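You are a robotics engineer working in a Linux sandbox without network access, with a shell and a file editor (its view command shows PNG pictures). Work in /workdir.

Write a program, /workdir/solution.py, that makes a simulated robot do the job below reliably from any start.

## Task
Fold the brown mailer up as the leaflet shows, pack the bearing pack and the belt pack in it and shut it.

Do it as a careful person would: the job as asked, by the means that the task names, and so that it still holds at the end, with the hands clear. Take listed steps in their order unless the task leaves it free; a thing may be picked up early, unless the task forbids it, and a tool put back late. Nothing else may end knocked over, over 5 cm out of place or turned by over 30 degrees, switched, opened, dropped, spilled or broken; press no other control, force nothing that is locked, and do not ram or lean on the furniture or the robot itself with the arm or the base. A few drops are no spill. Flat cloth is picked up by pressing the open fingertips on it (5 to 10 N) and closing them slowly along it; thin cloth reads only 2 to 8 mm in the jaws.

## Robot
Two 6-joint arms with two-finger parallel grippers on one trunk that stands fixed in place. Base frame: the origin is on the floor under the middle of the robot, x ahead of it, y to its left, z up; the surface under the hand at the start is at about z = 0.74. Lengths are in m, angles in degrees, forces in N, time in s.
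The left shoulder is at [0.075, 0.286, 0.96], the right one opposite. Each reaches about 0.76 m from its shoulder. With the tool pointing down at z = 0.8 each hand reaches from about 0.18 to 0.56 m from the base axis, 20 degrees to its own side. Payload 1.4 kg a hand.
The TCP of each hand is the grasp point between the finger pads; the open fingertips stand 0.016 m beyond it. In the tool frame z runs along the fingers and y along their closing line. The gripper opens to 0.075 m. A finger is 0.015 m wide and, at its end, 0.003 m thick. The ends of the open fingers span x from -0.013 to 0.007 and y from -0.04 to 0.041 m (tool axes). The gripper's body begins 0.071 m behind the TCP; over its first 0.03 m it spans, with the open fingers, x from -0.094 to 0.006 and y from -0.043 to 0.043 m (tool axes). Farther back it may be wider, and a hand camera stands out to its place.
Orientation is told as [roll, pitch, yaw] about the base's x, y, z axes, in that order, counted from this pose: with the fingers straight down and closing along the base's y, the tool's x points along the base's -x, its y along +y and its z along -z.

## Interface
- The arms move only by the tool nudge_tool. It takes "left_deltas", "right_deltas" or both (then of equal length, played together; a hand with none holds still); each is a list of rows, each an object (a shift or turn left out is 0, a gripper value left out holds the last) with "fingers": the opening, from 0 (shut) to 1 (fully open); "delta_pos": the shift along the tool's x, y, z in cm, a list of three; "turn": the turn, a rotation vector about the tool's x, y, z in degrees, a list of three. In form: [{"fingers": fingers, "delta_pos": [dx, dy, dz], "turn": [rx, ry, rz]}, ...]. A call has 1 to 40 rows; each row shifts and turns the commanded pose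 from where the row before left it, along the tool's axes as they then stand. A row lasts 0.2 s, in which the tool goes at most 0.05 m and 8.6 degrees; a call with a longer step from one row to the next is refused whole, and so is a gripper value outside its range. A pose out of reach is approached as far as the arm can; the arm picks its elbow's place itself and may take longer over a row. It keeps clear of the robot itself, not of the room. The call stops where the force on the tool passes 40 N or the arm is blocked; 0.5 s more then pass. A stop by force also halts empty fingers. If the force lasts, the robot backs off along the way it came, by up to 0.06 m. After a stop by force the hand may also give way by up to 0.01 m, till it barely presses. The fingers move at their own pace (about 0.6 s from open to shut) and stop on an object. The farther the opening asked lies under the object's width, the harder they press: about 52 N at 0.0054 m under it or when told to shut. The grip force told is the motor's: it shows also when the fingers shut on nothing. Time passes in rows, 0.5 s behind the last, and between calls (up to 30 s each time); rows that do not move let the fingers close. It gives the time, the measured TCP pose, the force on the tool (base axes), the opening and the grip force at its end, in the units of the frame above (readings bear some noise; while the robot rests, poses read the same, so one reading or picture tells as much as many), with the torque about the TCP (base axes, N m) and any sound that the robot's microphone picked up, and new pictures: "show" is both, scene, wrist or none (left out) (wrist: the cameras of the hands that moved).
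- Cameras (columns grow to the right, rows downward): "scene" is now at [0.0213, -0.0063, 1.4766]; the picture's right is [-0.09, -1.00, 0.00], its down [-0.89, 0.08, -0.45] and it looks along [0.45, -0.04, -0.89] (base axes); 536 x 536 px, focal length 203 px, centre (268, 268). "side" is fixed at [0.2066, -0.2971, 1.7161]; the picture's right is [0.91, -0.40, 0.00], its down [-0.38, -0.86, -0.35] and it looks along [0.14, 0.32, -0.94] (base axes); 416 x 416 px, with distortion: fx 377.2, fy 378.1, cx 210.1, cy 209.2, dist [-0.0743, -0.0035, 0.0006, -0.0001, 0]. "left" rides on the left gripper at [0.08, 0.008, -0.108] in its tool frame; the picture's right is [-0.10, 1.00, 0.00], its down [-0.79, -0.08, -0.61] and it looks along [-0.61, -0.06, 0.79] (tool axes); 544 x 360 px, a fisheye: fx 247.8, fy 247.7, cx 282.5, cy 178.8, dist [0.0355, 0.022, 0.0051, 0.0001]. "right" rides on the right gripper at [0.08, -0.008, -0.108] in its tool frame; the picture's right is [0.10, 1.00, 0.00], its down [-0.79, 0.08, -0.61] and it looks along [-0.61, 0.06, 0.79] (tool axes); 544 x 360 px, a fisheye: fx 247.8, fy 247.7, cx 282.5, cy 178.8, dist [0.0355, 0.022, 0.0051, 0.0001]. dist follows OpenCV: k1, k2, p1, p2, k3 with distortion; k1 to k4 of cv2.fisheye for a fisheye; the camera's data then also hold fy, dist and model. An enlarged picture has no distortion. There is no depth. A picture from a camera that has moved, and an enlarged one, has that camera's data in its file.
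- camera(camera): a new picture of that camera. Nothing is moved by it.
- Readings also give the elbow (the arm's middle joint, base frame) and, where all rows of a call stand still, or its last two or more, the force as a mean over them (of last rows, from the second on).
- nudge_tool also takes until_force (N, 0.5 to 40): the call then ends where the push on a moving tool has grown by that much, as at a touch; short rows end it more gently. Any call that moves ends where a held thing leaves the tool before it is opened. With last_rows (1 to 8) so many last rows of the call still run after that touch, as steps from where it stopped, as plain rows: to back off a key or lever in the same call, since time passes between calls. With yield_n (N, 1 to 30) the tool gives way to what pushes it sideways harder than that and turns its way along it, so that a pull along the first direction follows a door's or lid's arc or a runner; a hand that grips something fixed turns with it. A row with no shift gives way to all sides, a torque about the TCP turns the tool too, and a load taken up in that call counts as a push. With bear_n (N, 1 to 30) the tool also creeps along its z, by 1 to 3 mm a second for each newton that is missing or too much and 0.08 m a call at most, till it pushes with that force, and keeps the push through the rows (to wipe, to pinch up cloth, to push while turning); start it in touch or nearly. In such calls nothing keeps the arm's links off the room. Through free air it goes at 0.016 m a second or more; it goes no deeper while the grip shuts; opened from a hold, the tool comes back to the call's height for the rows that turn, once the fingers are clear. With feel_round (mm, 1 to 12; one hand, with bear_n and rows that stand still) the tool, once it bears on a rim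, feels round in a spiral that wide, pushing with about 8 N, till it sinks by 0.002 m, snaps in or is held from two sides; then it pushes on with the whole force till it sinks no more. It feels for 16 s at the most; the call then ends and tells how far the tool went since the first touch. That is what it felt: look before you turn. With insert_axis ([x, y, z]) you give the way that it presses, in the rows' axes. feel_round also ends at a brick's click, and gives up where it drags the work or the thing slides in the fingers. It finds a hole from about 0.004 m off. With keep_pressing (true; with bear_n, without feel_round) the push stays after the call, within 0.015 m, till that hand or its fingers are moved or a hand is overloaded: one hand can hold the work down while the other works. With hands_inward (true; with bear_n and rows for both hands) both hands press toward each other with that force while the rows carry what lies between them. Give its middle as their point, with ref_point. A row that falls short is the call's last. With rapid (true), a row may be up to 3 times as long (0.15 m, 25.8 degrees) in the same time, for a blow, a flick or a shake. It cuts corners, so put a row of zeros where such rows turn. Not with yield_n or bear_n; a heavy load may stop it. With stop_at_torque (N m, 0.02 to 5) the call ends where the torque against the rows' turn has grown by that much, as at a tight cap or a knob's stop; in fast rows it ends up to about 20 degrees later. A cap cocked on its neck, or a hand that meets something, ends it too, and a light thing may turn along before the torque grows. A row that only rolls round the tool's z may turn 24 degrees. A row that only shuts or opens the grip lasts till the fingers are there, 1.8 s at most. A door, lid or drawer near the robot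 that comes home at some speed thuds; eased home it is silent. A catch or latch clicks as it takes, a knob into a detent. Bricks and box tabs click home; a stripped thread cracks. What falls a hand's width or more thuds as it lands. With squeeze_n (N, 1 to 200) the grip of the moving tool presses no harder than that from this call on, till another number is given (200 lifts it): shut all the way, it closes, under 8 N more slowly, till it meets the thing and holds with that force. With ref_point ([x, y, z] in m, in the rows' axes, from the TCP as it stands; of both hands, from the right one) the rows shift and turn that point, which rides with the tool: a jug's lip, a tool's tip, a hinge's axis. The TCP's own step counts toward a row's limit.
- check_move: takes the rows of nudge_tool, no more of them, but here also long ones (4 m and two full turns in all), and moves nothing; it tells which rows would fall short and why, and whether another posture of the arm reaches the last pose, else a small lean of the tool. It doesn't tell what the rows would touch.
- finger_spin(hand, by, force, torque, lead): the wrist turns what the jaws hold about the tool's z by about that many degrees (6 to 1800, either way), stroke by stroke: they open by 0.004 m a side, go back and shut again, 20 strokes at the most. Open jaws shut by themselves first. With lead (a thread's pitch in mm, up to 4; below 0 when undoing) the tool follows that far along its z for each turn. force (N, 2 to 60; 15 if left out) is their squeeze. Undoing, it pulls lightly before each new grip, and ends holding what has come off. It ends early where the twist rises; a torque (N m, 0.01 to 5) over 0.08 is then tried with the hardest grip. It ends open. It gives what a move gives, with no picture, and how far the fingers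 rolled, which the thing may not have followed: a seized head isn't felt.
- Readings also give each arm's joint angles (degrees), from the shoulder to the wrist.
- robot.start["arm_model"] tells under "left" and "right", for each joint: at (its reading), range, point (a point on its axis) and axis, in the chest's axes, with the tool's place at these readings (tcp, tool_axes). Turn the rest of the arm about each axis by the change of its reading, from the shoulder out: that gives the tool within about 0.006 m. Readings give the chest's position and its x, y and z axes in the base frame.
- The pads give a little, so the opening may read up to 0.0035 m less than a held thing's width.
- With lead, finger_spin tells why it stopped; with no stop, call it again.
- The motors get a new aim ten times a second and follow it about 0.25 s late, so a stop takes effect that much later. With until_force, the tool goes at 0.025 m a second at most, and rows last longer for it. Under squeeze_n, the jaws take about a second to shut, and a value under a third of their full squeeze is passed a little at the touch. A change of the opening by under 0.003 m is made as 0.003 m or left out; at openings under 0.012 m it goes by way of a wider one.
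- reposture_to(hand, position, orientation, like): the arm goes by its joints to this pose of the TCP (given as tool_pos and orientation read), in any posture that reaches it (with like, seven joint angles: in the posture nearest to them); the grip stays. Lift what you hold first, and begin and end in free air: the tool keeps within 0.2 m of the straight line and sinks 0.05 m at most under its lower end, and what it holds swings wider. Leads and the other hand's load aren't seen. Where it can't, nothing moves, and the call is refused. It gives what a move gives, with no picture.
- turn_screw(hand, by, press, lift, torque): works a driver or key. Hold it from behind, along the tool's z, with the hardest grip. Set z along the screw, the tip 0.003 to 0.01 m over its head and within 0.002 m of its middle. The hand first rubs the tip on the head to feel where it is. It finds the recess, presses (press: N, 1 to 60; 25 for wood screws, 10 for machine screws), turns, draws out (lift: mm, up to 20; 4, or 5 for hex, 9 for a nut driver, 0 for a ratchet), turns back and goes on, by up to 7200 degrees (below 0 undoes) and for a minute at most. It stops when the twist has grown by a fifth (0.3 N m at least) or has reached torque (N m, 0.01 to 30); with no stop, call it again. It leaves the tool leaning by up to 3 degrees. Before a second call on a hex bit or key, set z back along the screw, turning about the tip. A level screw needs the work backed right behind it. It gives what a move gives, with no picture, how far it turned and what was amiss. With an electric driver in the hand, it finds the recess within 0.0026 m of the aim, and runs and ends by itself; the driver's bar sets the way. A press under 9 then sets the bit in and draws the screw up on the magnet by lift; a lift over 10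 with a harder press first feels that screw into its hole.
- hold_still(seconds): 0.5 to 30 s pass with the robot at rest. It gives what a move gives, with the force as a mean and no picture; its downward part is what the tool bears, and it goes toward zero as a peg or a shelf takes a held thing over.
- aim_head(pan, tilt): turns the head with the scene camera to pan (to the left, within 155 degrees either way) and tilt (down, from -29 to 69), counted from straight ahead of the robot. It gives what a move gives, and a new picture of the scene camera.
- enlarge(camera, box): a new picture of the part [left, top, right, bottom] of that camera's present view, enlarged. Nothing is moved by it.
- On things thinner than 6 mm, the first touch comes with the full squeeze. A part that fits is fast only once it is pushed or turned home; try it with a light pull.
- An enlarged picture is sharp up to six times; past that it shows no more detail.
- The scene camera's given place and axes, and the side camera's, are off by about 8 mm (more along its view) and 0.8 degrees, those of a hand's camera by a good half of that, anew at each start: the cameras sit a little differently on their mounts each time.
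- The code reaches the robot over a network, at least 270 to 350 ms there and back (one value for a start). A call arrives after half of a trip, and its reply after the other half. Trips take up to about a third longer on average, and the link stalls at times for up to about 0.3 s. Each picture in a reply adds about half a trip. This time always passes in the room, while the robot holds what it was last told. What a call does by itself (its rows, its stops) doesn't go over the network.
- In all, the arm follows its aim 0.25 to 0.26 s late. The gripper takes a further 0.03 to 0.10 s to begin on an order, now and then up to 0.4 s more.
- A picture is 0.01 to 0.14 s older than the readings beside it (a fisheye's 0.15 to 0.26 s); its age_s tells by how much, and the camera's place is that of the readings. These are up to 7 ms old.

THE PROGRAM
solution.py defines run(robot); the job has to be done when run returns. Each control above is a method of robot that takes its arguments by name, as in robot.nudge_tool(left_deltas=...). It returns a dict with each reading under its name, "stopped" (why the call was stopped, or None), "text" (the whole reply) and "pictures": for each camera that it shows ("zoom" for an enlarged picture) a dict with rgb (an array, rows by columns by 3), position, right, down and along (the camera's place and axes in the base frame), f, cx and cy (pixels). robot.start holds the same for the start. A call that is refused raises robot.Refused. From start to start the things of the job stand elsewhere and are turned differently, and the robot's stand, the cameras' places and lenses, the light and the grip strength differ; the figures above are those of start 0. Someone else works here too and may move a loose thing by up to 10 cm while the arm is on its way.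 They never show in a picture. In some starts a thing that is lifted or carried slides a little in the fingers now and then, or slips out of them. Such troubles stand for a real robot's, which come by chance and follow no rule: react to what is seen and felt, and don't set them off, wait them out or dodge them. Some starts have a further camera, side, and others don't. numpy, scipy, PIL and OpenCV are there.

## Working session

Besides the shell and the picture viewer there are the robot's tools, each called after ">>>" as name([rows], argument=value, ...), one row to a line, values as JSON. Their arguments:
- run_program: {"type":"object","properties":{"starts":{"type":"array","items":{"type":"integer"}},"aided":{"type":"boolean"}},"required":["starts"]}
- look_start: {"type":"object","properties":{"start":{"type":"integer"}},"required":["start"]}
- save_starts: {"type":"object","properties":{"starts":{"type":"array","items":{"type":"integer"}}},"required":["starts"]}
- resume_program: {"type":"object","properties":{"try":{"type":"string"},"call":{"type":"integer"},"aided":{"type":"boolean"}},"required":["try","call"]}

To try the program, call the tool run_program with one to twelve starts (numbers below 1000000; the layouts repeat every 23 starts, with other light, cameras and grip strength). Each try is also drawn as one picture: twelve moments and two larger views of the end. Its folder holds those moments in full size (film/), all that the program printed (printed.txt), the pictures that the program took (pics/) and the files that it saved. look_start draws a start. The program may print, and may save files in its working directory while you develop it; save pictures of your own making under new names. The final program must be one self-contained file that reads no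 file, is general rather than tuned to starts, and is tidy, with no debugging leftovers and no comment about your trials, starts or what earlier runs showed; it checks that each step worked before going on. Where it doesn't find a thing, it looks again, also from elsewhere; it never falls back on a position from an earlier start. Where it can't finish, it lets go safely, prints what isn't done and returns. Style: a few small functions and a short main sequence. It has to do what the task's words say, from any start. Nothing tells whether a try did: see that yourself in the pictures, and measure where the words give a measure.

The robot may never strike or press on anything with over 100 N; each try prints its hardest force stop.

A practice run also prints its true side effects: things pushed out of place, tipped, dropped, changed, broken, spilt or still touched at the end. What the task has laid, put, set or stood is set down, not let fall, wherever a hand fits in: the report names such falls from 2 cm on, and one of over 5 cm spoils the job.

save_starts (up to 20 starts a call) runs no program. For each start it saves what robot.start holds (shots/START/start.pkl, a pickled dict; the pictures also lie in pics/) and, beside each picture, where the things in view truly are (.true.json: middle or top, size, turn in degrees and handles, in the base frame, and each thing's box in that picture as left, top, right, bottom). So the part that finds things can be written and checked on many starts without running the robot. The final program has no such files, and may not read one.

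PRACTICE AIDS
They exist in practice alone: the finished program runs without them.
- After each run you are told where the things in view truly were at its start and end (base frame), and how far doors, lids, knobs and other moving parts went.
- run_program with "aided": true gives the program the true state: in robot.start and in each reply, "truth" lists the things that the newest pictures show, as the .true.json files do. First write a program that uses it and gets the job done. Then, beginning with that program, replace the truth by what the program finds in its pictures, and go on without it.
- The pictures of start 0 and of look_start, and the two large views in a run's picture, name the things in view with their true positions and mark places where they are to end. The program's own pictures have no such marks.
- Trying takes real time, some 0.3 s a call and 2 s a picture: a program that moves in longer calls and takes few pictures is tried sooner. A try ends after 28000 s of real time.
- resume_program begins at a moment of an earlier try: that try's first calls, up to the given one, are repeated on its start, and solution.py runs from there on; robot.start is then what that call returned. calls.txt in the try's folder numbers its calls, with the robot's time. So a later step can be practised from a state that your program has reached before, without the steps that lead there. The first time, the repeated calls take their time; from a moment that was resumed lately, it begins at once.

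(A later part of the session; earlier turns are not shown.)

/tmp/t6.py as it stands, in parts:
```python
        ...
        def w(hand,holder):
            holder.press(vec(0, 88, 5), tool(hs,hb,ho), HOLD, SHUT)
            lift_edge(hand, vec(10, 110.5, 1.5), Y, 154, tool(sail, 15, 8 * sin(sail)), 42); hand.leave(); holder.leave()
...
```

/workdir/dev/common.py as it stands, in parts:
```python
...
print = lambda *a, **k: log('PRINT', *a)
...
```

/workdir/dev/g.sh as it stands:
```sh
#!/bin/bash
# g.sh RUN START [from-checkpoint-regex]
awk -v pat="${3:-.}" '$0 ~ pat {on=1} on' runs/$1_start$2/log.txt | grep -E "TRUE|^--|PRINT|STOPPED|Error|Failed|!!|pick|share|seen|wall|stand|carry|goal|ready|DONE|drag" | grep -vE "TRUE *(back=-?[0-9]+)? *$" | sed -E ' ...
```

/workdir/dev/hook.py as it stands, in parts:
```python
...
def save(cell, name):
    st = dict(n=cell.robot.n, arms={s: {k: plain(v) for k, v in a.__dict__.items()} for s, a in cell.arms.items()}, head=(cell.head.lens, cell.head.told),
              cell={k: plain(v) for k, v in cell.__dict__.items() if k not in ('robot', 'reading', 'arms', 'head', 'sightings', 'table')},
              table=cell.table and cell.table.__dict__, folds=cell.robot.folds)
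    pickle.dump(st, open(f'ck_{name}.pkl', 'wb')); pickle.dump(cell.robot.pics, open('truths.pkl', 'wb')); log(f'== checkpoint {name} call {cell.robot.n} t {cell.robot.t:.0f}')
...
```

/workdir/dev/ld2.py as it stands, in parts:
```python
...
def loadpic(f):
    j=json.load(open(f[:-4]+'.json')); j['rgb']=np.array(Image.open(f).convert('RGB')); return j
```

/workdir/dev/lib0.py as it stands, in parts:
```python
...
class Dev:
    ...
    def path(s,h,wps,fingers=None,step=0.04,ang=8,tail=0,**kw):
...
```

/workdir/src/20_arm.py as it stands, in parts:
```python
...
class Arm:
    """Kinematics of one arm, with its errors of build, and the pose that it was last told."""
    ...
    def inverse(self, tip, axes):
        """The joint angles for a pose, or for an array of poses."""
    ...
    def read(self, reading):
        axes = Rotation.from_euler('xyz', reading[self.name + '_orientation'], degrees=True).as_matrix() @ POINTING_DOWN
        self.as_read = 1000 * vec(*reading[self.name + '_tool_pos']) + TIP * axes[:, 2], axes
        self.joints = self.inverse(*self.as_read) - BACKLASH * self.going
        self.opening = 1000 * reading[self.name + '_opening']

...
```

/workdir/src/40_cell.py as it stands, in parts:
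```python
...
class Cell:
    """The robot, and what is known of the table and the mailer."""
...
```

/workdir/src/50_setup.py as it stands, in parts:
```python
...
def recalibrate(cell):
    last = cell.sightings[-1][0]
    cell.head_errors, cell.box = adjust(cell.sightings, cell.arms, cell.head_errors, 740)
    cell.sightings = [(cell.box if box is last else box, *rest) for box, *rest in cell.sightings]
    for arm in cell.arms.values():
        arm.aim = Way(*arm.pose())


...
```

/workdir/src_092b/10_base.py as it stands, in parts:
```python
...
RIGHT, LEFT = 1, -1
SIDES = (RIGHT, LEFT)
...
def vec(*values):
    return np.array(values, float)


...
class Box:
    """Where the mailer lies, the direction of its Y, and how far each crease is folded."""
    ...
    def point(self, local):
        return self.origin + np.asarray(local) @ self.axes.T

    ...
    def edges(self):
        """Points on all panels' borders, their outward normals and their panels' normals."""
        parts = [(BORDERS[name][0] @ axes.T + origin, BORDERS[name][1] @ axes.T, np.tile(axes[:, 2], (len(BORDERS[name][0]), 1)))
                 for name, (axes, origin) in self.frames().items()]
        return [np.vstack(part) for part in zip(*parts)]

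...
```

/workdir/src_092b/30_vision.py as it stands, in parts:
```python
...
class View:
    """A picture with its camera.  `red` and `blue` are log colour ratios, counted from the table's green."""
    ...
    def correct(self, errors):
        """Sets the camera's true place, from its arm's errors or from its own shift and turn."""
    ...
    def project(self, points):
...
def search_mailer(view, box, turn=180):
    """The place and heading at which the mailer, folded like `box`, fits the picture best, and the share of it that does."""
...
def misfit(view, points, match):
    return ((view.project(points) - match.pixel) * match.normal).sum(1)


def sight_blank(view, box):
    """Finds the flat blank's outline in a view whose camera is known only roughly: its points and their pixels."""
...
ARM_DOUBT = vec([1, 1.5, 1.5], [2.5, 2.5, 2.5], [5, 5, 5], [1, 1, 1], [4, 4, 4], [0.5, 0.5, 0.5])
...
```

```bash
cd /workdir; cat src/30_vision.py; head -40 runs/093_start59/log.txt | cut -c1-220; cat dev/ld2.py dev/tb.py; ls runs/093_start59 runs/093_start59/pics | head -60
```

```text
# ---------------------------------------------------------------- pictures

def table_colour(red, blue, light):
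    """The greenest of the colours that fill a good part of a picture."""
    plausible = (light > 4.1) & (red > -0.3) & (red < 0.2) & (blue > -0.5) & (blue < -0.13)
    if plausible.sum() < 500:
        return -0.1, -0.3, 4.8
    centre = np.sort(red[plausible])[min(red.size // 60, plausible.sum() // 2)]
    for _ in range(3):
        near = plausible & (abs(red - centre) < 0.05)
        centre = np.median(red[near])
    return [np.median(part[near]) for part in (red, blue, light)]


class View:
    """A picture with its camera.  `red` and `blue` are log colour ratios, counted from the table's green."""

    def __init__(self, picture, arm=None):
        self.lens = {key: picture.get(key) for key in ('f', 'fy', 'cx', 'cy', 'dist', 'model')}
        self.told = 1000 * vec(*picture['position']), np.c_[picture['right'], picture['down'], picture['along']]
        self.arm, self.joints, self.hand = arm, arm and arm.joints, arm and arm.as_read
        self.eye, self.axes = self.told
        logs = np.log(cv2.GaussianBlur(picture['rgb'].astype('float32'), (0, 0), 0.7) + 4)
        self.light, red, blue = logs[..., 1], logs[..., 0] - logs[..., 1], logs[..., 2] - logs[..., 1]
        table = table_colour(red, blue, self.light)
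        self.red, self.blue, self.table_light = red - table[0], blue - table[1], table[2]

    def correct(self, errors):
        """Sets the camera's true place, from its arm's errors or from its own shift and turn."""
        eye, axes = self.told
        if self.arm:
            (told_tip, told_tool), (tip, true_tool) = self.hand, self.arm.pose(self.joints, errors)
            eye = tip + true_tool @ ((eye - told_tip) @ told_tool + errors[4])
            self.eye, self.axes = eye, true_tool @ spin(errors[5]) @ told_tool.T @ axes
        else:
            self.eye, self.axes = eye + errors[0], spin(errors[1]) @ axes
        return self

    def project(self, points):
        x, y, z = np.moveaxis((points - self.eye) @ self.axes, -1, 0)
        lens = self.lens
        if lens['model'] == 'fisheye':
            radius = np.hypot(x, y) + 1e-9
            angle = np.arctan2(radius, z)
            scale = angle * np.polyval([*lens['dist'][::-1], 1], angle ** 2) / radius
        else:
            scale = 1 / np.maximum(z, 1)
        return np.stack([lens['cx'] + lens['f'] * x * scale, lens['cy'] + (lens['fy'] or lens['f']) * y * scale], -1)

    def sample(self, pixels, *channels):
        where = [pixels[..., 1] - 0.5, pixels[..., 0] - 0.5]
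        return [map_coordinates(getattr(self, name), where, order=1, cval=np.nan) for name in channels or ('red', 'blue', 'light')]


def is_table(red, blue, light):
    return (abs(red) < 0.1) & (abs(blue) < 0.12) & (light > 3.3)


def is_card(red, blue, light):
    return (red > 0.29) & (red < 0.62) & (blue < -0.06) & (blue > -0.42) & (light > 3.2)


CELL = 3
GRID = np.stack(np.meshgrid(np.arange(-100, 900, CELL), np.arange(-900, 800, CELL), indexing='ij'), -1)


def from_above(view, height):
    """The view's colours on a level grid."""
    return view.sample(view.project(np.dstack([GRID, np.full(GRID.shape[:2], height)])))


def search_mailer(view, box, turn=180):
    """The place and heading at which the mailer, folded like `box`, fits the picture best, and the share of it that does."""
    height, middle = box.origin[2] + CARD, box.point(MIDDLE)
    colours = from_above(view, height)
    evidence = is_card(*colours).astype('float32') - is_table(*colours)
    half, best = 100, (0, box)
    for heading in box.heading + np.arange(-turn, turn, 4):
        turned = Box(middle - spin((heading - 90) * Z) @ MIDDLE, heading, box.folds)
        shape = np.zeros((2 * half + 1, 2 * half + 1), 'float32')
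        for name, (axes, origin) in turned.frames().items():
            rays = origin + PANELS[name].outline @ axes[:, :2].T - view.eye
            corners = (view.eye + rays * (height - view.eye[2]) / rays[:, 2:] - middle) / CELL + half
            cv2.fillPoly(shape, [np.round(corners[:, 1::-1]).astype('int32')], 1)
        scores = cv2.filter2D(evidence, -1, 2 * shape - cv2.dilate(shape, np.ones((11, 11))), borderType=cv2.BORDER_CONSTANT)
        spot = np.unravel_index(scores.argmax(), scores.shape)
        if scores[spot] / shape.sum() > best[0]:
            best = scores[spot] / shape.sum(), turned.changed((*GRID[spot] - middle[:2], 0))
    return best


Pack = namedtuple('Pack', 'length width berth is_its_colour')
PACK_HEIGHT = 17
PACKS = {'belt pack': Pack(70, 48, 27, lambda red, blue, light: (blue > 0.4) & (red < 0.05)),
         'bearing pack': Pack(64, 38, -30, lambda red, blue, light: (red > 0.64) & (blue < -0.3))}


def pack_outlines(view, pack, level):
    """Outlines on a level of what has a pack's colour: by itself, and with the pale label and glare next to it."""
    red, blue, light = from_above(view, level)
    own = pack.is_its_colour(red, blue, light).astype('uint8')
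    pale = (blue + 0.3 * red > 0.1) & (light > view.table_light - 0.45) & (cv2.dilate(own, np.ones((23, 23))) > 0)
    masks = [cv2.morphologyEx(mask, cv2.MORPH_CLOSE, np.ones((size, size))) for mask, size in ((own, 11), (own | pale, 3))]
    return [[cv2.convexHull(GRID[c[:, 0, 1], c[:, 0, 0]].astype('float32'))
             for c in cv2.findContours(mask, cv2.RETR_EXTERNAL, cv2.CHAIN_APPROX_NONE)[0] if len(c) > 30] for mask in masks]


def sight_pack(views, pack, height):
    """The frame of what is most like a pack on the table, X along its length.  Its footprint is what its outline
    covers both at its foot and at its top."""
    best, least = None, 22
    ring = np.array([(x * (pack.length / 2 + 25), y * (pack.width / 2 + 25), 0) for x in (-1, -0.5, 0, 0.5, 1) for y in (-1, 1)])
    for view in views:
        for feet, tops in zip(pack_outlines(view, pack, height), pack_outlines(view, pack, height + PACK_HEIGHT)):
            for area, common in (cv2.intersectConvexConvex(foot, top) for foot in feet for top in tops):
                if area > 0.6 * pack.length * pack.width:
                    centre, size, angle = cv2.minAreaRect(common)
                    frame = Box((*centre, height), angle + 90 * (size[0] > size[1]))
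                    misfit = (abs(max(size) + 2 - pack.length) + abs(min(size) + 2 - pack.width) + 25 * (1 - area / np.prod(size))
                              + np.linalg.norm(frame.origin - view.eye) / view.lens['f'] * 3)
                    if misfit < least and is_table(*view.sample(view.project(frame.point(ring)))).mean() > 0.25:
                        best, least = frame, misfit
    return best


Match = namedtuple('Match', 'index face normal pixel')


def edge_points(box, match):
    points, _, faces = box.edges()
    return points[match.index] + faces[match.index] * match.face[:, None]


def match_outline(view, box, reach, is_beyond):
    """Pairs points of the box's silhouette with the steps from card to what lies beyond, within `reach` pixels of them."""
    points, outward, faces = box.edges()
    pixels = view.project(points)
    along = unit(view.project(points + np.cross(outward, faces)) - pixels)
    normal = along[:, ::-1] * (1, -1)
    normal *= np.sign(((view.project(points + outward) - pixels) * normal).sum(1, keepdims=True))
    face = CARD / 2 * np.sign(((view.project(points + faces) - pixels) * normal).sum(1))
    points = points + faces * face[:, None]
    index = np.flatnonzero(np.isinf(box.first_hit(view.eye, points + 3 * outward)) & np.isinf(box.first_hit(view.eye, points + 7 * outward)))
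    pixels, normal, offsets = view.project(points[index]), normal[index], np.arange(-reach - 3, reach + 3.1, 0.5)
    colours = view.sample(pixels[:, None] + normal[:, None] * offsets[:, None])
    red = np.nan_to_num(colours[0])
    step = np.where(is_card(*colours)[:, :-12] & is_beyond(*colours)[:, 12:], red[:, 4:-8] - red[:, 8:-4], 0)
    near = abs(offsets[6:-6] - offsets[6:-6][(step - 0.002 * abs(offsets[6:-6])).argmax(1), None]) < 2.1
    weight = np.maximum(step * near, 0) ** 2
    found = weight.max(1) > 0.08 ** 2
    offset = (weight @ offsets[6:-6])[found] / weight.sum(1)[found] + 0.35
    return Match(index[found], face[index][found], normal[found], pixels[found] + normal[found] * offset[:, None])


def misfit(view, points, match):
    return ((view.project(points) - match.pixel) * match.normal).sum(1)


def sight_blank(view, box):
    """Finds the flat blank's outline in a view whose camera is known only roughly: its points and their pixels."""
    probe, nudge = copy.copy(view), np.zeros(6)

    def residuals(nudge):
        probe.eye, probe.axes = view.eye + nudge[:3], spin(nudge[3:]) @ view.axes
        return np.r_[misfit(probe, points, match), nudge / (15, 15, 15, 4, 4, 4)]

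    for reach in (40, 25, 12, 6, 3, 3):
        match = match_outline(probe, box, reach, is_table)
        points = edge_points(box, match)
        nudge = least_squares(residuals, nudge, loss='cauchy', f_scale=max(0.7, reach / 5)).x
        errors = residuals(nudge)[:-6]
    good = abs(errors) < 1.5
    if good.sum() < 70 or good.mean() < 0.8:
        return None
    keep = np.flatnonzero(good)[::max(1, good.sum() // 90)]
    return box.local(points[keep]), Match(*(part[keep] for part in match))


class Likeness:
    """Scores how well a mailer explains a picture: by the card that it covers, and by the dark lines of its cut edges."""

    def __init__(self, view):
        self.view = view
        lines = cv2.morphologyEx(view.light, cv2.MORPH_BLACKHAT, np.ones((7, 7)))
        self.card = cv2.morphologyEx(((view.red > 0.31) & (view.light > 2.9)).astype('uint8'), cv2.MORPH_CLOSE, np.ones((5, 5))) > 0
        self.table = is_table(view.red, view.blue, view.light) & ~self.card
        self.worth = (1.3 * self.card - 0.7 * self.table - 0.3).astype('float32')
        self.lines = cv2.GaussianBlur(np.clip(4 * lines - 0.5, 0, 1) * self.card, (0, 0), 2)

    def cover(self, box):
        mask = np.zeros(self.card.shape, 'uint8')
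        for name, (axes, origin) in box.frames().items():
            corners = np.round(8 * self.view.project(origin + PANELS[name].outline @ axes[:, :2].T) - 4).astype('int32')
            cv2.fillPoly(mask, [corners], 1, shift=3)
        return mask

    def score(self, box):
        points, outward, _ = (part[IS_CUT] for part in box.edges())
        facing = np.clip(2 * dot(outward, unit(self.view.eye - points)), 0, 1) * (box.first_hit(self.view.eye, points + outward) > 1)
        column, row = np.clip(self.view.project(points), 0, vec(*self.card.shape[::-1]) - 1).astype(int).T
        return cv2.sumElems(self.worth * self.cover(box))[0] + 40 * facing @ self.lines[row, column]

    def flaw(self, box):
        """The share of the mailer's area that is seen to be table, or by which the card is seen to reach beyond it."""
        cover, margin = self.cover(box), np.ones((9, 9))
        blobs = cv2.connectedComponents(self.card.astype('uint8'))[1]
        beyond = np.isin(blobs, blobs[self.card & (cover > 0)]) & (cv2.dilate(cover, margin, iterations=4) > cv2.dilate(cover, margin))
        beyond &= cv2.dilate(self.table.astype('uint8'), margin, iterations=2) > 0
        return ((self.table & (cv2.erode(cover, margin) > 0)).sum() + beyond.sum()) / max(1, cover.sum())


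def fit_mailer(view, box, worked, alone):
    """Fits the mailer's place and its folds to a picture; the creases just worked on may have any angle,
    and the others may have given a little, unless the first are to be fitted alone.  Returns None where the picture belies the fit."""
    def moved(change):
        return box.changed(change[:3], {name: box.folds.get(name, 0) + turn for name, turn in zip(creases, change[3:])})

    def merit(guess):
        return likeness.score(guess) - sum(abs(guess.folds[name] - expected.get(name, 0)) * (1.5 if name in worked else 5) for name in creases)

    likeness, expected = Likeness(view), box.folds
    creases = [name for name in PANELS if (name in worked or name in expected and not alone) and not box.is_settled(name)]
    doubts = [15] * 3 + [1.5 if name == 'front' or 'ear' in name[0] else 15 for name in creases]
    for side in (side for side in SIDES if ('inner', side) in creases and ('inner', side) in worked):
        box = max((box.changed(folds={('outer', side): outer, ('rim', side): 0.42 * curl, ('inner', side): 0.58 * curl})
                   for outer in range(20, 91, 10) for curl in (0, 60, 90, 120, 179)), key=merit)
    for reaches, stride in (((25, 12), 5), ((8, 4), 3), ((3,), 1.5)):
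        for reach in reaches:
            match = match_outline(view, box, reach, lambda red, blue, light: red < 0.25)
            box = moved(least_squares(lambda change: np.r_[misfit(view, edge_points(moved(change), match), match), change / doubts],
                                      np.zeros(len(doubts)), loss='cauchy', f_scale=max(0.7, reach / 5), max_nfev=6).x)
        for name in creases:
            angles = [box.folds[name] + stride * step for step in range(-3, 4)]
            if stride > 4:
                angles += list(range(-50 if 'ear' in name[0] else -10, 125, 5) if name in worked else expected[name] + np.arange(-30, 21, 5))
            box = max((box.changed(folds={name: angle}) for angle in angles), key=merit)
    return box if likeness.flaw(box) < 0.03 and likeness.card[likeness.cover(box) > 0].mean() > 0.35 else None


ARM_DOUBT = vec([1, 1.5, 1.5], [2.5, 2.5, 2.5], [5, 5, 5], [1, 1, 1], [4, 4, 4], [0.5, 0.5, 0.5])
HEAD_DOUBT = vec([10, 10, 15], [0.9, 0.9, 0.9])


def adjust(sightings, arms, head_errors, table):
    """Fits the arms' and cameras' errors, the table's height and the blank's places to all sightings.
    Each sighting is (box, view, points of the blank, match).  Returns the head's errors and the last box."""
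    boxes = list({id(box): box for box, *_ in sightings}.values())
    doubts = np.vstack([HEAD_DOUBT, ARM_DOUBT, ARM_DOUBT, [[60, 60, 20]] * len(boxes)])

    def unpack(values):
        rows = values[1:].reshape(-1, 3) * doubts
        placed = {id(box): Box((*box.origin[:2] + shift[:2], table + 5 * values[0]), box.heading + shift[2])
                  for box, shift in zip(boxes, rows[14:])}
        return {None: rows[:2], arms[RIGHT]: rows[2:8], arms[LEFT]: rows[8:14]}, placed

    def residuals(values):
        errors, placed = unpack(values)
        return np.concatenate([values] + [
            (0.3 if view.arm else 0.6) * misfit(view.correct(errors[view.arm]), placed[id(box)].point(points), match)
            for box, view, points, match in sightings])

    known = np.vstack([head_errors, arms[RIGHT].errors, arms[LEFT].errors, np.zeros((len(boxes), 3))])
    errors, placed = unpack(least_squares(residuals, np.r_[0, (known / doubts).ravel()], max_nfev=8).x)
    for arm in arms.values():
        arm.errors = errors[arm]
    return errors[None], placed[id(boxes[-1])]


  [3] TRUE [0.376, -0.375, 0.741] -59.0 tilt 0 back=-0
  [4] TRUE back=-0
5 8s r aim [ 54.  -5. 140.] err [-1.8  1.8 -3.7] F [ 5. -6. -1.] o 74.9 
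  [6] TRUE back=-0
7 12s r aim [104.  18. 121.] err [ 1.6  0.8 -0.9] F [-1. -0.  3.] o 74.9 
  [8] TRUE back=-0
9 16s r aim [ 63.  47. 111.] err [0.8 0.2 0.2] F [-1.  6. -1.] o 74.9 
  [10] TRUE back=-0
11 20s r aim [ 46. -34. 121.] err [ 1.9 -2.2 -1.8] F [ 6. -3. -1.] o 74.9 
  [12] TRUE back=-0
13 23s r aim [ 26. -35. 131.] err [-0.2  0.9  0.3] F [-3.  3.  1.] o 74.9 
  [14] TRUE back=-0
16 31s l aim [ -48. -359.  140.] err [ 2.9 -0.3 -4.2] F [-1. -9. -1.] o 74.9 
  [17] TRUE back=-0
18 34s l aim [-114. -370.  120.] err [-0.3 -5.9 -3.4] F [-4.  8. -1.] o 74.9 
  [19] TRUE back=-0
20 38s l aim [ -98. -323.  110.] err [-1.6 -2.9 -3.8] F [-2.  8.  1.] o 74.9 
  [21] TRUE back=-0
22 42s l aim [ -36. -378.  120.] err [ 0.2 -2.1 -1.2] F [-4. -9. -1.] o 74.9 
  [23] TRUE back=-0
24 46s l aim [ -20. -367.  130.] err [-2.7 -0.5 -1.2] F [1. 7. 0.] o 74.9 
  [25] TRUE back=-0
  [27] TRUE back=-0
  [28] TRUE back=-0
  ready [ 374.  -331.5  763.8] -52 edge 302 inward -38 end -408 {'belt pack': (array([ 163., -540.]), 110), 'bearing pack': (array([516., -12.]), 172)} sightings 11
== checkpoint cal call 28 t 50
  goal [ 273.6 -147.9  763.8] -28 1
  goal [ 398.2 -118.3  763.8] -18 4
  goal [ 449.9 -133.3  763.8] -18 1
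  goal [ 406.1 -124.5  763.8] 2 2
  goal [463.2 -67.6 763.8] -8 2
  goal [447.5 -55.3 763.8] 2 6
  [29] TRUE back=-0
  [30] TRUE back=-0
  wall draw nearer
  [32] TRUE back=-0
  [33] TRUE back=-0
  wall draw nearer
  [35] TRUE back=-0
  [36] TRUE back=-0
exec(open('/tmp/ld.py').read())
from PIL import Image
def unplain(o): return Way(*o[1]) if o[0] == 'Way' else Box(*o[1:]) if o[0] == 'Box' else {k: unplain(v) for k, v in o[1].items()} if o[0] == 'dict' else o[1]
def loadcell(run,ck):
    st=pickle.load(open(glob.glob(f'/workdir/runs/{run}*')[-1]+f'/ck_{ck}.pkl','rb')); cell=Cell.__new__(Cell); cell.arms={s:Arm(s) for s in SIDES}
    for s in SIDES: cell.arms[s].__dict__.update({k: unplain(v) for k, v in st['arms'][s].items()})
    cell.__dict__.update({k: unplain(v) for k, v in st['cell'].items()})
    if st['table']: cell.table = Table.__new__(Table); cell.table.__dict__.update(st['table'])
    return cell
def loadpic(f):
    j=json.load(open(f[:-4]+'.json')); j['rgb']=np.array(Image.open(f).convert('RGB')); return j
exec(open('/workdir/dev/ld2.py').read())
def posed(view, box):
    probe, nudge = copy.copy(view), np.zeros(6)
    def residuals(nudge):
        probe.eye, probe.axes = view.eye + nudge[:3], spin(nudge[3:]) @ view.axes
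        return np.r_[misfit(probe, points, match), nudge / (15, 15, 15, 4, 4, 4)]
    for reach in (40, 25, 12, 6, 3, 3):
        match = match_outline(probe, box, reach, is_table); points = edge_points(box, match)
        nudge = least_squares(residuals, nudge, loss='cauchy', f_scale=max(0.7, reach / 5)).x
        errors = residuals(nudge)[:-6]
    good = abs(errors) < 1.5
    probe.q = (int(good.sum()), round(float(good.mean()),2) if len(good) else 0); probe.nudge = nudge
    return probe
def setup_views(run):
    d = glob.glob(f'/workdir/runs/{run}')[0]; cell = loadcell(run, 'cal'); n = pickle.load(open(d + '/ck_cal.pkl', 'rb'))['n']
    fs = sorted(glob.glob(d + '/pics/*.png')); fs = [f for f in fs if not os.path.basename(f).startswith('000')]
    wrist = [f for f in fs if f.endswith(('left.png', 'right.png'))][:10]; scene = [f for f in fs if f.endswith('scene.png') and f > wrist[-1]][0]
    views = [posed(View(loadpic(f)), cell.box) for f in wrist] + [View(loadpic(scene)).correct(cell.head_errors)]
    return cell, views
def table_image(table, views, box):
    count = np.sum([is_table(*from_above(v, box.origin[2])) for v in views], 0)
    im = np.zeros(count.shape + (3,), 'uint8'); im[..., 1] = np.clip(count * 50 + 60 * (count > 0), 0, 255); im[..., 2] = 150 * (table.distances > 0)
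    im[(abs(table.depth(flat(GRID))) < 2) | (abs(table.from_end(flat(GRID))) < 2)] = (255, 0, 0)
    return im[::-1, ::-1]
if __name__ == '__main__':
    ims = []
    for run in sys.argv[1:]:
        cell, views = setup_views(run); t = Table(views, cell.box)
        print(run, f'edge {t.edge:.0f} inward {np.angle(t.inward, deg=True):.1f} end {t.end:.0f}', [v.q for v in views[:-1]])
        ims.append(table_image(t, views, cell.box))
    while len(ims) % 3: ims.append(0 * ims[0])
    Image.fromarray(np.vstack([np.hstack(ims[i:i + 3]) for i in range(0, len(ims), 3)])).save('/tmp/a.png')
runs/093_start59:
calls.txt
ck_cal.pkl
ck_stop.pkl
film
film.png
log.txt
pics
printed.txt
solution.py
truths.pkl

runs/093_start59/pics:
000_left.json
000_left.png
000_right.json
000_right.png
000_scene.json
000_scene.png
000_side.json
000_side.png
003_scene.json
003_scene.png
004_zoom.json
004_zoom.png
007_right.json
007_right.png
009_right.json
009_right.png
012_right.json
012_right.png
014_right.json
014_right.png
017_right.json
017_right.png
021_left.json
021_left.png
023_left.json
023_left.png
026_left.json
026_left.png
028_left.json
028_left.png
031_left.json
031_left.png
033_right.json
033_right.png
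035_scene.json
035_scene.png
036_zoom.json
036_zoom.png
038_right.json
038_right.png
040_zoom.json
040_zoom.png
041_right.json
041_right.png
044_zoom.json
044_zoom.png
045_right.json
```

```bash
cd /workdir; cat > /tmp/t1.py <<'E'
exec(open('/workdir/dev/ld2.py').read())
d='/workdir/runs/093_start59/pics/'
v=View(loadpic(d+'003_scene.png')).correct(np.zeros((2,3)))
share,box=search_mailer(v,Box((400,0,740),0)); print(share,box.origin,box.heading)
z=View(loadpic(d+'004_zoom.png')).correct(np.zeros((2,3)))
s=sight_blank(z,box); print(s and len(s[0]))
ims=[]
for f,vv in (('003_scene',v),('004_zoom',z)):
    im=loadpic(d+f+'.png')['rgb'].copy()
    for p in vv.project(box.edges()[0]): cv2.circle(im,(int(p[0]),int(p[1])),1,(255,0,0),-1)
    ims.append(cv2.resize(im,(600,600)))
for f in ('007_right','009_right','021_left','028_left'):
    ims.append(cv2.resize(loadpic(d+f+'.png')['rgb'],(600,400)))
Image.fromarray(np.vstack([np.hstack(ims[:2]),np.hstack(ims[2:4]),np.hstack(ims[4:])])).save('/tmp/a.png')
E
python3 /tmp/t1.py; cat dev/ld.py; cat runs/093_start59/pics/003_scene.json | head -c 700
```

```text
1.1135337 [ 381.8 -349.7  740. ] -56
113
import os,pickle,time,glob,json,sys; os.chdir('/tmp')
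for f in sorted(glob.glob('/workdir/src/*.py')): exec(compile(open(f).read(),f,'exec'))
np.set_printoptions(precision=1,suppress=True,linewidth=200)
def loadviews(f):
    out=[]
    for lens,eye,axes,r,b,l in pickle.load(open(f,'rb')):
        v=View.__new__(View); v.lens,v.eye,v.axes=lens,eye,axes; v.red,v.blue,v.light=(x.astype('float32') for x in (r,b,l)); out.append(v)
    return out
{"position": [0.0194, -0.0375, 1.484], "right": [-0.4971, -0.8677, 0.0], "down": [-0.7298, 0.4182, -0.5408], "along": [0.4692, -0.2689, -0.8411], "f": 205.1, "cx": 268.0, "cy": 268.0, "age_s": 0.034}
```

View /tmp/a.png

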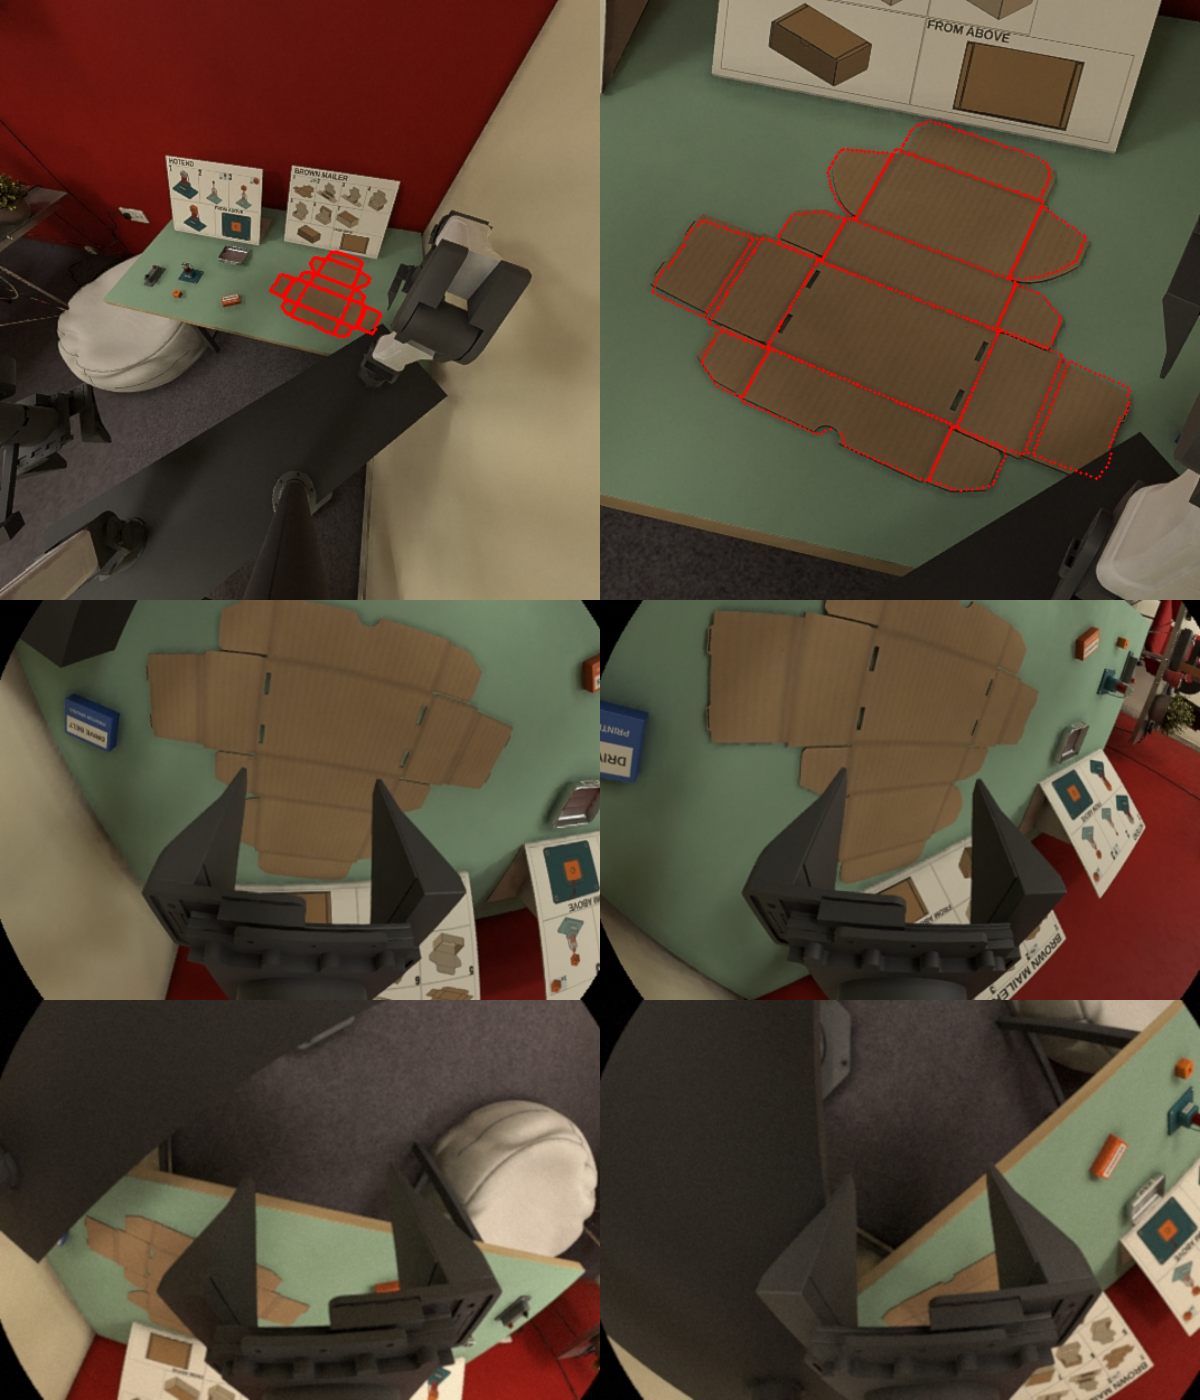

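```bash
cd /workdir; cat > dev/cal.py <<'E'
exec(open('/workdir/dev/ld2.py').read())
st0 = pickle.load(open('/workdir/shots/0/start.pkl','rb'))
MOUNT = {}
for s in SIDES:
    a = Arm(s); a.read(st0); v = View(st0['pictures'][a.name]); tip, ax = a.as_read
    MOUNT[s] = (v.eye - tip) @ ax, ax.T @ v.axes
def wrist_view(cell, f):
    s = RIGHT if f.endswith('right.png') else LEFT; a = cell.arms[s]; p = loadpic(f); v = View(p)
    ax = Rotation.from_matrix(v.axes @ MOUNT[s][1].T).as_matrix(); a.as_read = v.eye - ax @ MOUNT[s][0], ax; a.joints = a.inverse(*a.as_read)
    return View(p, a).correct(a.errors)
def report(cell):
    return ' '.join(f'{np.sqrt(np.mean(misfit(v.correct(v.arm.errors if v.arm else cell.head_errors), b.point(p), m)**2)):.1f}' for b, v, p, m in cell.sightings)
def replay(run, verbose=True):
    d = glob.glob(f'/workdir/runs/{run}')[0]
    fs = [f for f in sorted(glob.glob(d + '/pics/*.png')) if not os.path.basename(f).startswith('000')]
    cell = Cell.__new__(Cell); cell.arms = {s: Arm(s) for s in SIDES}; cell.head_errors = np.zeros((2, 3)); cell.sightings = []
    for a in cell.arms.values(): a.joints = vec(0, 20, 90, 60, 90, 0)
    share, box = search_mailer(View(loadpic(fs[0])), Box((400, 0, 740), 0)); z = View(loadpic(fs[1])).correct(cell.head_errors)
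    cell.sightings.append((box, z, *sight_blank(z, box))); recalibrate(cell)
    wr = [f for f in fs[2:12] if f.endswith(('left.png', 'right.png'))]
    for i, f in enumerate(wr):
        v = wrist_view(cell, f); s = sight_blank(v, cell.box)
        if s: cell.sightings.append((cell.box, v, *s))
        if s and sum(w.arm is v.arm for _, w, *_ in cell.sightings) == 1 or i in (4, len(wr) - 1): recalibrate(cell)
        if verbose: print(os.path.basename(f), s and len(s[0]), cell.box.origin, round(cell.box.heading, 1), report(cell))
    return cell
if __name__ == '__main__':
    for run in sys.argv[1:]:
        cell = replay(run); print(cell.head_errors.ravel(), [np.abs(a.errors / ARM_DOUBT).max().round(1) for a in cell.arms.values()])
E
python3 dev/cal.py 093_start59 093_start68 093_start57; for s in 46 47 48 50 54 56 57 64 65 67; do dev/g.sh 093 $s | head -2 | cut -c1-100; done
```

```text
007_right.png 135 [ 383.3 -372.3  740.9] -58.1 0.3 0.3
009_right.png 91 [ 383.3 -372.3  740.9] -58.1 0.3 0.3 2.7
012_right.png 130 [ 383.3 -372.3  740.9] -58.1 0.3 0.3 2.7 7.7
014_right.png 125 [ 383.3 -372.3  740.9] -58.1 0.3 0.3 2.7 7.7 3.5
017_right.png 90 [ 380.5 -369.9  741.8] -58.1 0.3 0.5 0.5 0.7 0.5 0.4
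021_left.png 111 [ 381.1 -371.5  742.1] -58.3 0.3 0.5 0.5 0.7 0.5 0.4 0.3
023_left.png 100 [ 381.1 -371.5  742.1] -58.3 0.3 0.5 0.5 0.7 0.5 0.4 0.3 2.9
026_left.png 118 [ 381.1 -371.5  742.1] -58.3 0.3 0.5 0.5 0.7 0.5 0.4 0.3 2.9 2.1
028_left.png 102 [ 381.1 -371.5  742.1] -58.3 0.3 0.5 0.5 0.7 0.5 0.4 0.3 2.9 2.1 45.3
031_left.png 141 [ 374.7 -331.2  762.8] -51.9 0.4 0.6 0.5 0.8 0.5 0.6 7.1 6.9 6.6 13.7 6.8
[-35.1  -3.7   6.   -1.4  -0.2   5.5] [np.float64(3.4), np.float64(14.6)]
006_right.png 91 [ 454.4 -398.6  741.5] 174.4 0.4 0.4
009_right.png 120 [ 454.4 -398.6  741.5] 174.4 0.4 0.4 2.3
012_right.png 123 [ 454.4 -398.6  741.5] 174.4 0.4 0.4 2.3 5.9
014_right.png 125 [ 454.4 -398.6  741.5] 174.4 0.4 0.4 2.3 5.9 5.3
017_right.png 118 [ 450.1 -397.9  741.4] 174.1 0.4 0.6 0.4 0.4 0.5 0.4
021_left.png 113 [ 451.6 -402.5  742.9] 173.7 0.4 0.6 0.4 0.4 0.5 0.4 0.4
023_left.png 91 [ 451.6 -402.5  742.9] 173.7 0.4 0.6 0.4 0.4 0.5 0.4 0.4 1.0
026_left.png 96 [ 451.6 -402.5  742.9] 173.7 0.4 0.6 0.4 0.4 0.5 0.4 0.4 1.0 1.7
028_left.png 155 [ 451.6 -402.5  742.9] 173.7 0.4 0.6 0.4 0.4 0.5 0.4 0.4 1.0 1.7 1.6
031_left.png 96 [ 451.8 -404.1  742.3] 173.6 0.4 0.6 0.4 0.4 0.5 0.4 0.7 0.5 0.5 0.4 0.6
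[ 4.5  2.1 -9.6 -0.3 -0.3 -0.3] [np.float64(1.6), np.float64(1.8)]
006_right.png 102 [ 293.3 -321.   741.5] -47.9 0.4 0.3
009_right.png 99 [ 293.3 -321.   741.5] -47.9 0.4 0.3 3.0
011_right.png 97 [ 293.3 -321.   741.5] -47.9 0.4 0.3 3.0 8.0
014_right.png 102 [ 293.3 -321.   741.5] -47.9 0.4 0.3 3.0 8.0 3.0
016_right.png 111 [ 297.7 -323.7  739.9] -48.0 0.4 0.4 0.4 0.6 0.5 0.4
020_left.png 105 [ 296.7 -323.4  740.2] -48.1 0.4 0.4 0.4 0.6 0.5 0.4 0.5
023_left.png 177 [ 296.7 -323.4  740.2] -48.1 0.4 0.4 0.4 0.6 0.5 0.4 0.5 4.2
025_left.png 113 [ 296.7 -323.4  740.2] -48.1 0.4 0.4 0.4 0.6 0.5 0.4 0.5 4.2 5.2
028_left.png 142 [ 296.7 -323.4  740.2] -48.1 0.4 0.4 0.4 0.6 0.5 0.4 0.5 4.2 5.2 2.5
030_right.png 127 [ 293.3 -319.3  739.6] -47.2 0.4 0.5 0.4 0.5 0.5 0.5 0.6 0.4 0.4 0.4 0.4
[-2.   0.1 -5.9 -1.1 -0.6  0.8] [np.float64(1.9), np.float64(1.6)]
 [3] TRUE [0.391, -0.078, 0.741] 17.0 tilt 0 
 ready [392.7 -79.5 743.3] 17 edge 238 inward 0 end -429 {'belt pack': (array([ 320., -301.]), 6), '
 [3] TRUE [0.36, -0.066, 0.741] -30.0 tilt 0 back=-0
 ready [361.1 -66.4 741.8] -29 edge 235 inward 0 end -480 {'belt pack': (array([ 491., -342.]), 124)
 [3] TRUE [0.408, -0.084, 0.741] 96.0 tilt 0 
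 ready [407.9 -87.2 743.2] 95 edge 235 inward -1 end -425 {'belt pack': (array([ 471., -315.]), 145)
 [3] TRUE [0.427, -0.028, 0.741] -58.0 tilt 0 back=-0
 ready [420.2 -33.1 741.7] -58 edge 185 inward 0 end -438 {'belt pack': (array([ 390., -314.]), 180)
 [3] TRUE [0.375, -0.084, 0.741] -49.0 tilt 0 back=-0
 ready [368.8 -86. 742.1] -50 edge 184 inward 0 end -480 {'belt pack': (array([ 366., -390.]), 180),
 [3] TRUE [0.444, -0.062, 0.741] 130.0 tilt 0 
 ready [437.8 -62. 742.1] 130 edge 278 inward 0 end -430 {'belt pack': (array([ 460., -285.]), 0), '
 [3] TRUE [0.289, -0.323, 0.741] -48.0 tilt 0 back=-0
 ready [ 293.1 -319.6 741.1] -47 edge 284 inward -44 end -378 {'belt pack': (array([ 137., -554.]), 
 [3] TRUE [0.366, -0.065, 0.741] 14.0 tilt 0 
 ready [366.2 -56.4 741.8] 15 edge 232 inward 1 end -427 {'belt pack': (array([ 435., -343.]), 84), 
 [3] TRUE [0.439, -0.164, 0.741] 222.0 tilt 0 back=-0
 ready [ 442.2 -166.9 743.6] -138 edge 290 inward -0 end -480 {'belt pack': (array([ 512., -407.]), 
 [3] TRUE [0.459, 0.015, 0.741] -9.0 tilt 0 
 ready [452.4 19.6 742.4] -9 edge 327 inward 1 end -430 {'belt pack': (array([ 549., -322.]), 10), '
```

```bash
cd /workdir; python3 - <<'E'
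import pickle,glob,numpy as np
t=pickle.load(open('runs/093_start59/truths.pkl','rb')); print(type(t),len(t)); k=list(t)[0] if isinstance(t,dict) else 0; print(k, str(t[k])[:900])
E
cat dev/g.sh; W=150 dev/g.sh 093 57 | cut -c1-170 | head -150
```

```text
<class 'list'> 56
0 (3, {('inner', 1): 0.0, ('rim', 1): 0.0, ('front ear', 1): -0.0, ('outer', 1): -0.0, ('back ear', 1): 0.0, 'front': 0.0, ('wing', 1): 0.0, 'back': -0.0, 'lid': -0.0, ('front ear', -1): -0.0, ('outer', -1): -0.0, ('back ear', -1): 0.0}, {('inner', 1): 0.0, ('rim', 1): 0.0, ('front ear', 1): -0.0, ('outer', 1): -0.0, ('back ear', 1): 0.0, 'front': 0.0, ('wing', 1): 0.0, 'back': -0.0, 'lid': -0.0, ('front ear', -1): -0.0, ('outer', -1): -0.0, ('back ear', -1): 0.0}, {'brown mailer': {'name': 'brown mailer', 'centre': [0.376, -0.375, 0.741], 'size': [0.176, 0.105, 0.003], 'yaw': -149.0, 'tilt': 0, 'foot_top_z': [0.74, 0.743]}, 'bearing pack': {'name': 'bearing pack', 'centre': [0.556, -0.075, 0.748], 'size': [0.064, 0.038, 0.017], 'yaw': -106.0, 'tilt': 0, 'foot_top_z': [0.74, 0.757]}, 'inside': {'name': 'brown mailer inside', 'top': [0.378, -0.379, 0.743], 'size': [0.132, 0.078], 'yaw': -14
#!/bin/bash
# g.sh RUN START [from-checkpoint-regex]
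awk -v pat="${3:-.}" '$0 ~ pat {on=1} on' runs/$1_start$2/log.txt | grep -E "TRUE|^--|PRINT|STOPPED|Error|Failed|!!|pick|share|seen|wall|stand|carry|goal|ready|DONE|drag" | grep -vE "TRUE *(back=-?[0-9]+)? *$" | sed -E 's/  +/ /g; s/\[.*stopped.*row/row/' | cut -c1-${W:-170}
 [3] TRUE [0.289, -0.323, 0.741] -48.0 tilt 0 back=-0
 ready [ 293.1 -319.6 741.1] -47 edge 284 inward -44 end -378 {'belt pack': (array([ 137., -554.]), 14), 'bearing pack': (array([ 403., -110.]), 153)}
 goal [320. -86. 741.1] -34 1
 goal [390.9 -99.2 741.1] -24 3
 goal [ 384.5 -148.8 741.1] -24 1
 goal [ 447.8 -126.8 741.1] -14 1
 goal [ 419.6 -127.2 741.1] 6 2
 goal [419.2 -98.9 741.1] -4 8
 wall draw nearer
 pick belt pack 1 0 [ 205.1 -522.5]
 pick bearing pack -1 33 [ 402.6 -112.3]
 goal [320. -86. 741.1] -34 1
 drag 1 (325-399j) (379-165j)
 [66] TRUE [0.323, -0.139, 0.742] -40.0 tilt 0 back=0
 seen [ 324.2 -135.3 741.1] -39.6 
 drag 1 (405-163j) (411-113j)
 [71] TRUE [0.326, -0.104, 0.742] -39.0 tilt 0 back=0
 seen [ 325.9 -101.1 741.1] -37.8 
-- crease the lid crease_lid 1 10
-- crease the lid crease_lid 1 10
 [105] TRUE [0.325, -0.103, 0.742] -39.0 tilt 0 back=-0
 seen [ 324.2 -100.4 743. ] -37.4 lid=8
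 goal [390.9 -99.2 743. ] -24 3
 drag 1 (405-200j) (492-178j)
 [110] TRUE [0.374, -0.096, 0.742] -34.0 tilt 0 
 seen [372.5 -92.6 743. ] -32.5 
-- raise the back wall raise_back_wall 1 8
 [119] TRUE [0.369, -0.089, 0.742] -40.0 tilt 0 
 seen [367.6 -84.6 743. ] -38.3 lid=13 back=20
-- lift the front wall lift_front_wall -1 15
 [130] TRUE [0.377, -0.091, 0.742] -44.0 tilt 0 front=14
 seen [375.7 -87.4 743. ] -42.3 front=14
PRINT lift the front wall: the result is not as it should be
-- lift the front wall lift_front_wall -1 18
 [141] TRUE [0.38, -0.092, 0.742] -45.0 tilt 0 front=30
 seen [379.1 -88.1 743. ] -43.8 front=28
-- fold the front wall up fold_front_wall -1 11
 [151] TRUE [0.381, -0.091, 0.742] -45.0 tilt 0 front=80 frontEL=-24 frontER=-24
 seen [379.8 -87.5 743. ] -43.9 front=61
PRINT fold the front wall up: the result is not as it should be
-- fold the front wall up fold_front_wall -1 11
 [161] TRUE [0.382, -0.091, 0.741] -45.0 tilt 0 front=62
 seen [380.1 -87.2 743. ] -43.8 front=60
PRINT fold the front wall up: the result is not as it should be
-- fold the front wall up fold_front_wall -1 11
 seen [380.5 -86.9 743. ] -43.8 front=60
PRINT fold the front wall up: the result is not as it should be
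-- fold the front wall up fold_front_wall -1 11
 [181] TRUE [0.382, -0.091, 0.742] -45.0 tilt 0 
 seen [380.7 -86.6 743. ] -43.8 front=61
PRINT fold the front wall up: the result is not as it should be
STOPPED Traceback (most recent call last):
 raise Failed('it did not work in four attempts')
<run_path>.Failed: it did not work in four attempts
```

```bash
cd /workdir; awk '/fold the front wall up fold_front_wall/{on=1} on' runs/093_start57/log.txt | head -50 | cut -c1-170; ls runs/093_start57/pics | tail -24 | grep png; awk '/fold the front wall up fold_front_wall/{on=1} on' runs/093_start64/log.txt | head -14 | cut -c1-170
```

```text
-- fold the front wall up fold_front_wall -1 11
== checkpoint pre5_141 call 141 t 378
142 384s r aim [-14.  30.  45.] err [ 3.8  0.3 -5.3] F [ 0. -0.  3.] o 0.0 
143 387s r aim [-14.  30.   5.] err [ 9.2 -0.  -3.5] F [ 3.  1. 24.] o 0.0 
144 393s l aim [ -20. -124.   14.] err [ 2.5 -4.8 -2. ] F [-0.  1.  2.] o 0.0 
145 400s l aim [-20. -12.  19.] err [  0.8 -12.4   0.7] F [ -0. -13.  22.] o 0.0 
146 403s l aim [-20. -71.  41.] err [-2.1 -1.  -1.7] F [-0.  6. -4.] o 0.0 
147 405s l aim [ -60. -105.   88.] err [-0.7 -2.1 -1.8] F [ 1.  6. -3.] o 0.0 
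149 413s r aim [49. 30. 95.] err [0.  0.1 2.2] F [-5.  1. -1.] o 0.0 
  [151] TRUE [0.381, -0.091, 0.742] -45.0 tilt 0 front=80 frontEL=-24 frontER=-24
  seen [379.8 -87.5 743. ] -43.9 front=61
PRINT fold the front wall up: the result is not as it should be
-- fold the front wall up fold_front_wall -1 11
== checkpoint pre5_151 call 151 t 417
152 423s r aim [-14.  30.  45.] err [ 1.4 -4.  -0.5] F [-0. -0.  3.] o 0.0 
153 426s r aim [-14.  30.   5.] err [ 9.3 -2.2 -3.3] F [ 2. -1. 23.] o 0.0 
154 431s l aim [ -20. -124.   14.] err [ 2.  -2.2 -4. ] F [-1.  1.  3.] o 0.0 
155 438s l aim [-20. -12.  19.] err [-11.9 -18.  -17.2] F [ -1. -10.  17.] o 0.0 
156 441s l aim [-20. -71.  41.] err [-1.9 -0.3 -1.1] F [ 1.  6. -4.] o 0.0 
157 443s l aim [ -60. -105.   88.] err [-1.9 -3.6 -3.5] F [-1.  6. -2.] o 0.0 
159 452s r aim [49. 30. 95.] err [-0.2  0.6  0.3] F [-5.  1. -2.] o 0.0 
  [161] TRUE [0.382, -0.091, 0.741] -45.0 tilt 0 front=62
  seen [380.1 -87.2 743. ] -43.8 front=60
PRINT fold the front wall up: the result is not as it should be
-- fold the front wall up fold_front_wall -1 11
== checkpoint pre5_161 call 161 t 456
162 462s r aim [-14.  30.  45.] err [ 1.7 -3.4 -1.4] F [-0. -0.  4.] o 0.0 
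163 464s r aim [-14.  30.   5.] err [ 8.9 -2.3 -4. ] F [ 2. -0. 24.] o 0.0 
164 470s l aim [ -20. -124.   14.] err [ 2.9 -4.6 -5. ] F [-1.  2.  3.] o 0.0 
165 477s l aim [-20. -12.  19.] err [-11.8 -17.9 -17.2] F [ -1. -11.  18.] o 0.0 
166 480s l aim [-20. -71.  41.] err [-1.1  0.9 -1.7] F [ 0.  6. -4.] o 0.0 
167 482s l aim [ -60. -105.   88.] err [-1.2 -0.8 -2.9] F [ 0.  5. -1.] o 0.0 
169 490s r aim [49. 30. 95.] err [1.1 1.8 2.3] F [-6.  1. -0.] o 0.0 
  [171] TRUE 
  seen [380.5 -86.9 743. ] -43.8 front=60
PRINT fold the front wall up: the result is not as it should be
-- fold the front wall up fold_front_wall -1 11
== checkpoint pre5_171 call 171 t 494
172 500s r aim [-14.  30.  45.] err [ 4.4 -4.1  2.8] F [-1.  1.  4.] o 0.0 
173 503s r aim [-14.  30.   5.] err [11.6 -2.4 -3.8] F [ 3. -1. 24.] o 0.0 
174 509s l aim [ -20. -124.   14.] err [ 2.5 -3.6 -3.3] F [-0.  1.  2.] o 0.0 
175 516s l aim [-20. -12.  19.] err [-11.5 -18.3 -17.1] F [ -1. -11.  18.] o 0.0 
176 519s l aim [-20. -71.  41.] err [-2.2  0.6 -1. ] F [ 1.  7. -5.] o 0.0 
177 520s l aim [ -60. -105.   88.] err [-2.4 -0.7 -1.7] F [-1.  6. -2.] o 0.0 
179 529s r aim [49. 30. 95.] err [-1.5  0.3  3.1] F [-5.  1. -1.] o 0.0 
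  [181] TRUE [0.382, -0.091, 0.742] -45.0 tilt 0 
  seen [380.7 -86.6 743. ] -43.8 front=61
PRINT fold the front wall up: the result is not as it should be
STOPPED Traceback (most recent call last):
  File "solution.py", line 1951, in full
116_left.png
119_left.png
133_zoom.png
139_zoom.png
150_zoom.png
163_zoom.png
176_zoom.png
188_zoom.png
199_zoom.png
210_zoom.png
222_zoom.png
223_zoom.png
-- fold the front wall up fold_front_wall 1 10
== checkpoint pre5_110 call 110 t 281
111 285s l aim [14. 30. 45.] err [-4.3 -3.  -1.6] F [1. 0. 4.] o 0.0 
112 288s l aim [14. 30.  5.] err [-9.3 -3.8 -5.4] F [ 1. -0. 22.] o 0.0 
113 294s r aim [  20. -124.   14.] err [-0.8 -4.3 -2.9] F [2. 1. 3.] o 0.0 
114 301s r aim [ 20. -12.  19.] err [ 0.5 -2.8  3.8] F [  1. -16.  23.] o 0.0 
115 304s r aim [ 20. -71.  41.] err [ 0.6 -1.9 -3.1] F [-0.  5. -5.] o 0.0 
116 306s r aim [  60. -105.   88.] err [ 1.1 -3.1 -2.5] F [-3. -1. -5.] o 0.0 
118 314s l aim [-49.  30.  95.] err [ 1.6 -0.7  0.8] F [ 6. -1. -1.] o 0.0 
  [120] TRUE [0.352, 0.029, 0.742] 39.0 tilt 0 back=19 front=80 frontEL=-29 frontER=-29
  seen [351.   35.8 741.7] 40.5 front=81
== checkpoint j5 call 120 t 317
  goal [406.3  60.4 741.7] 1 12
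  carry
```

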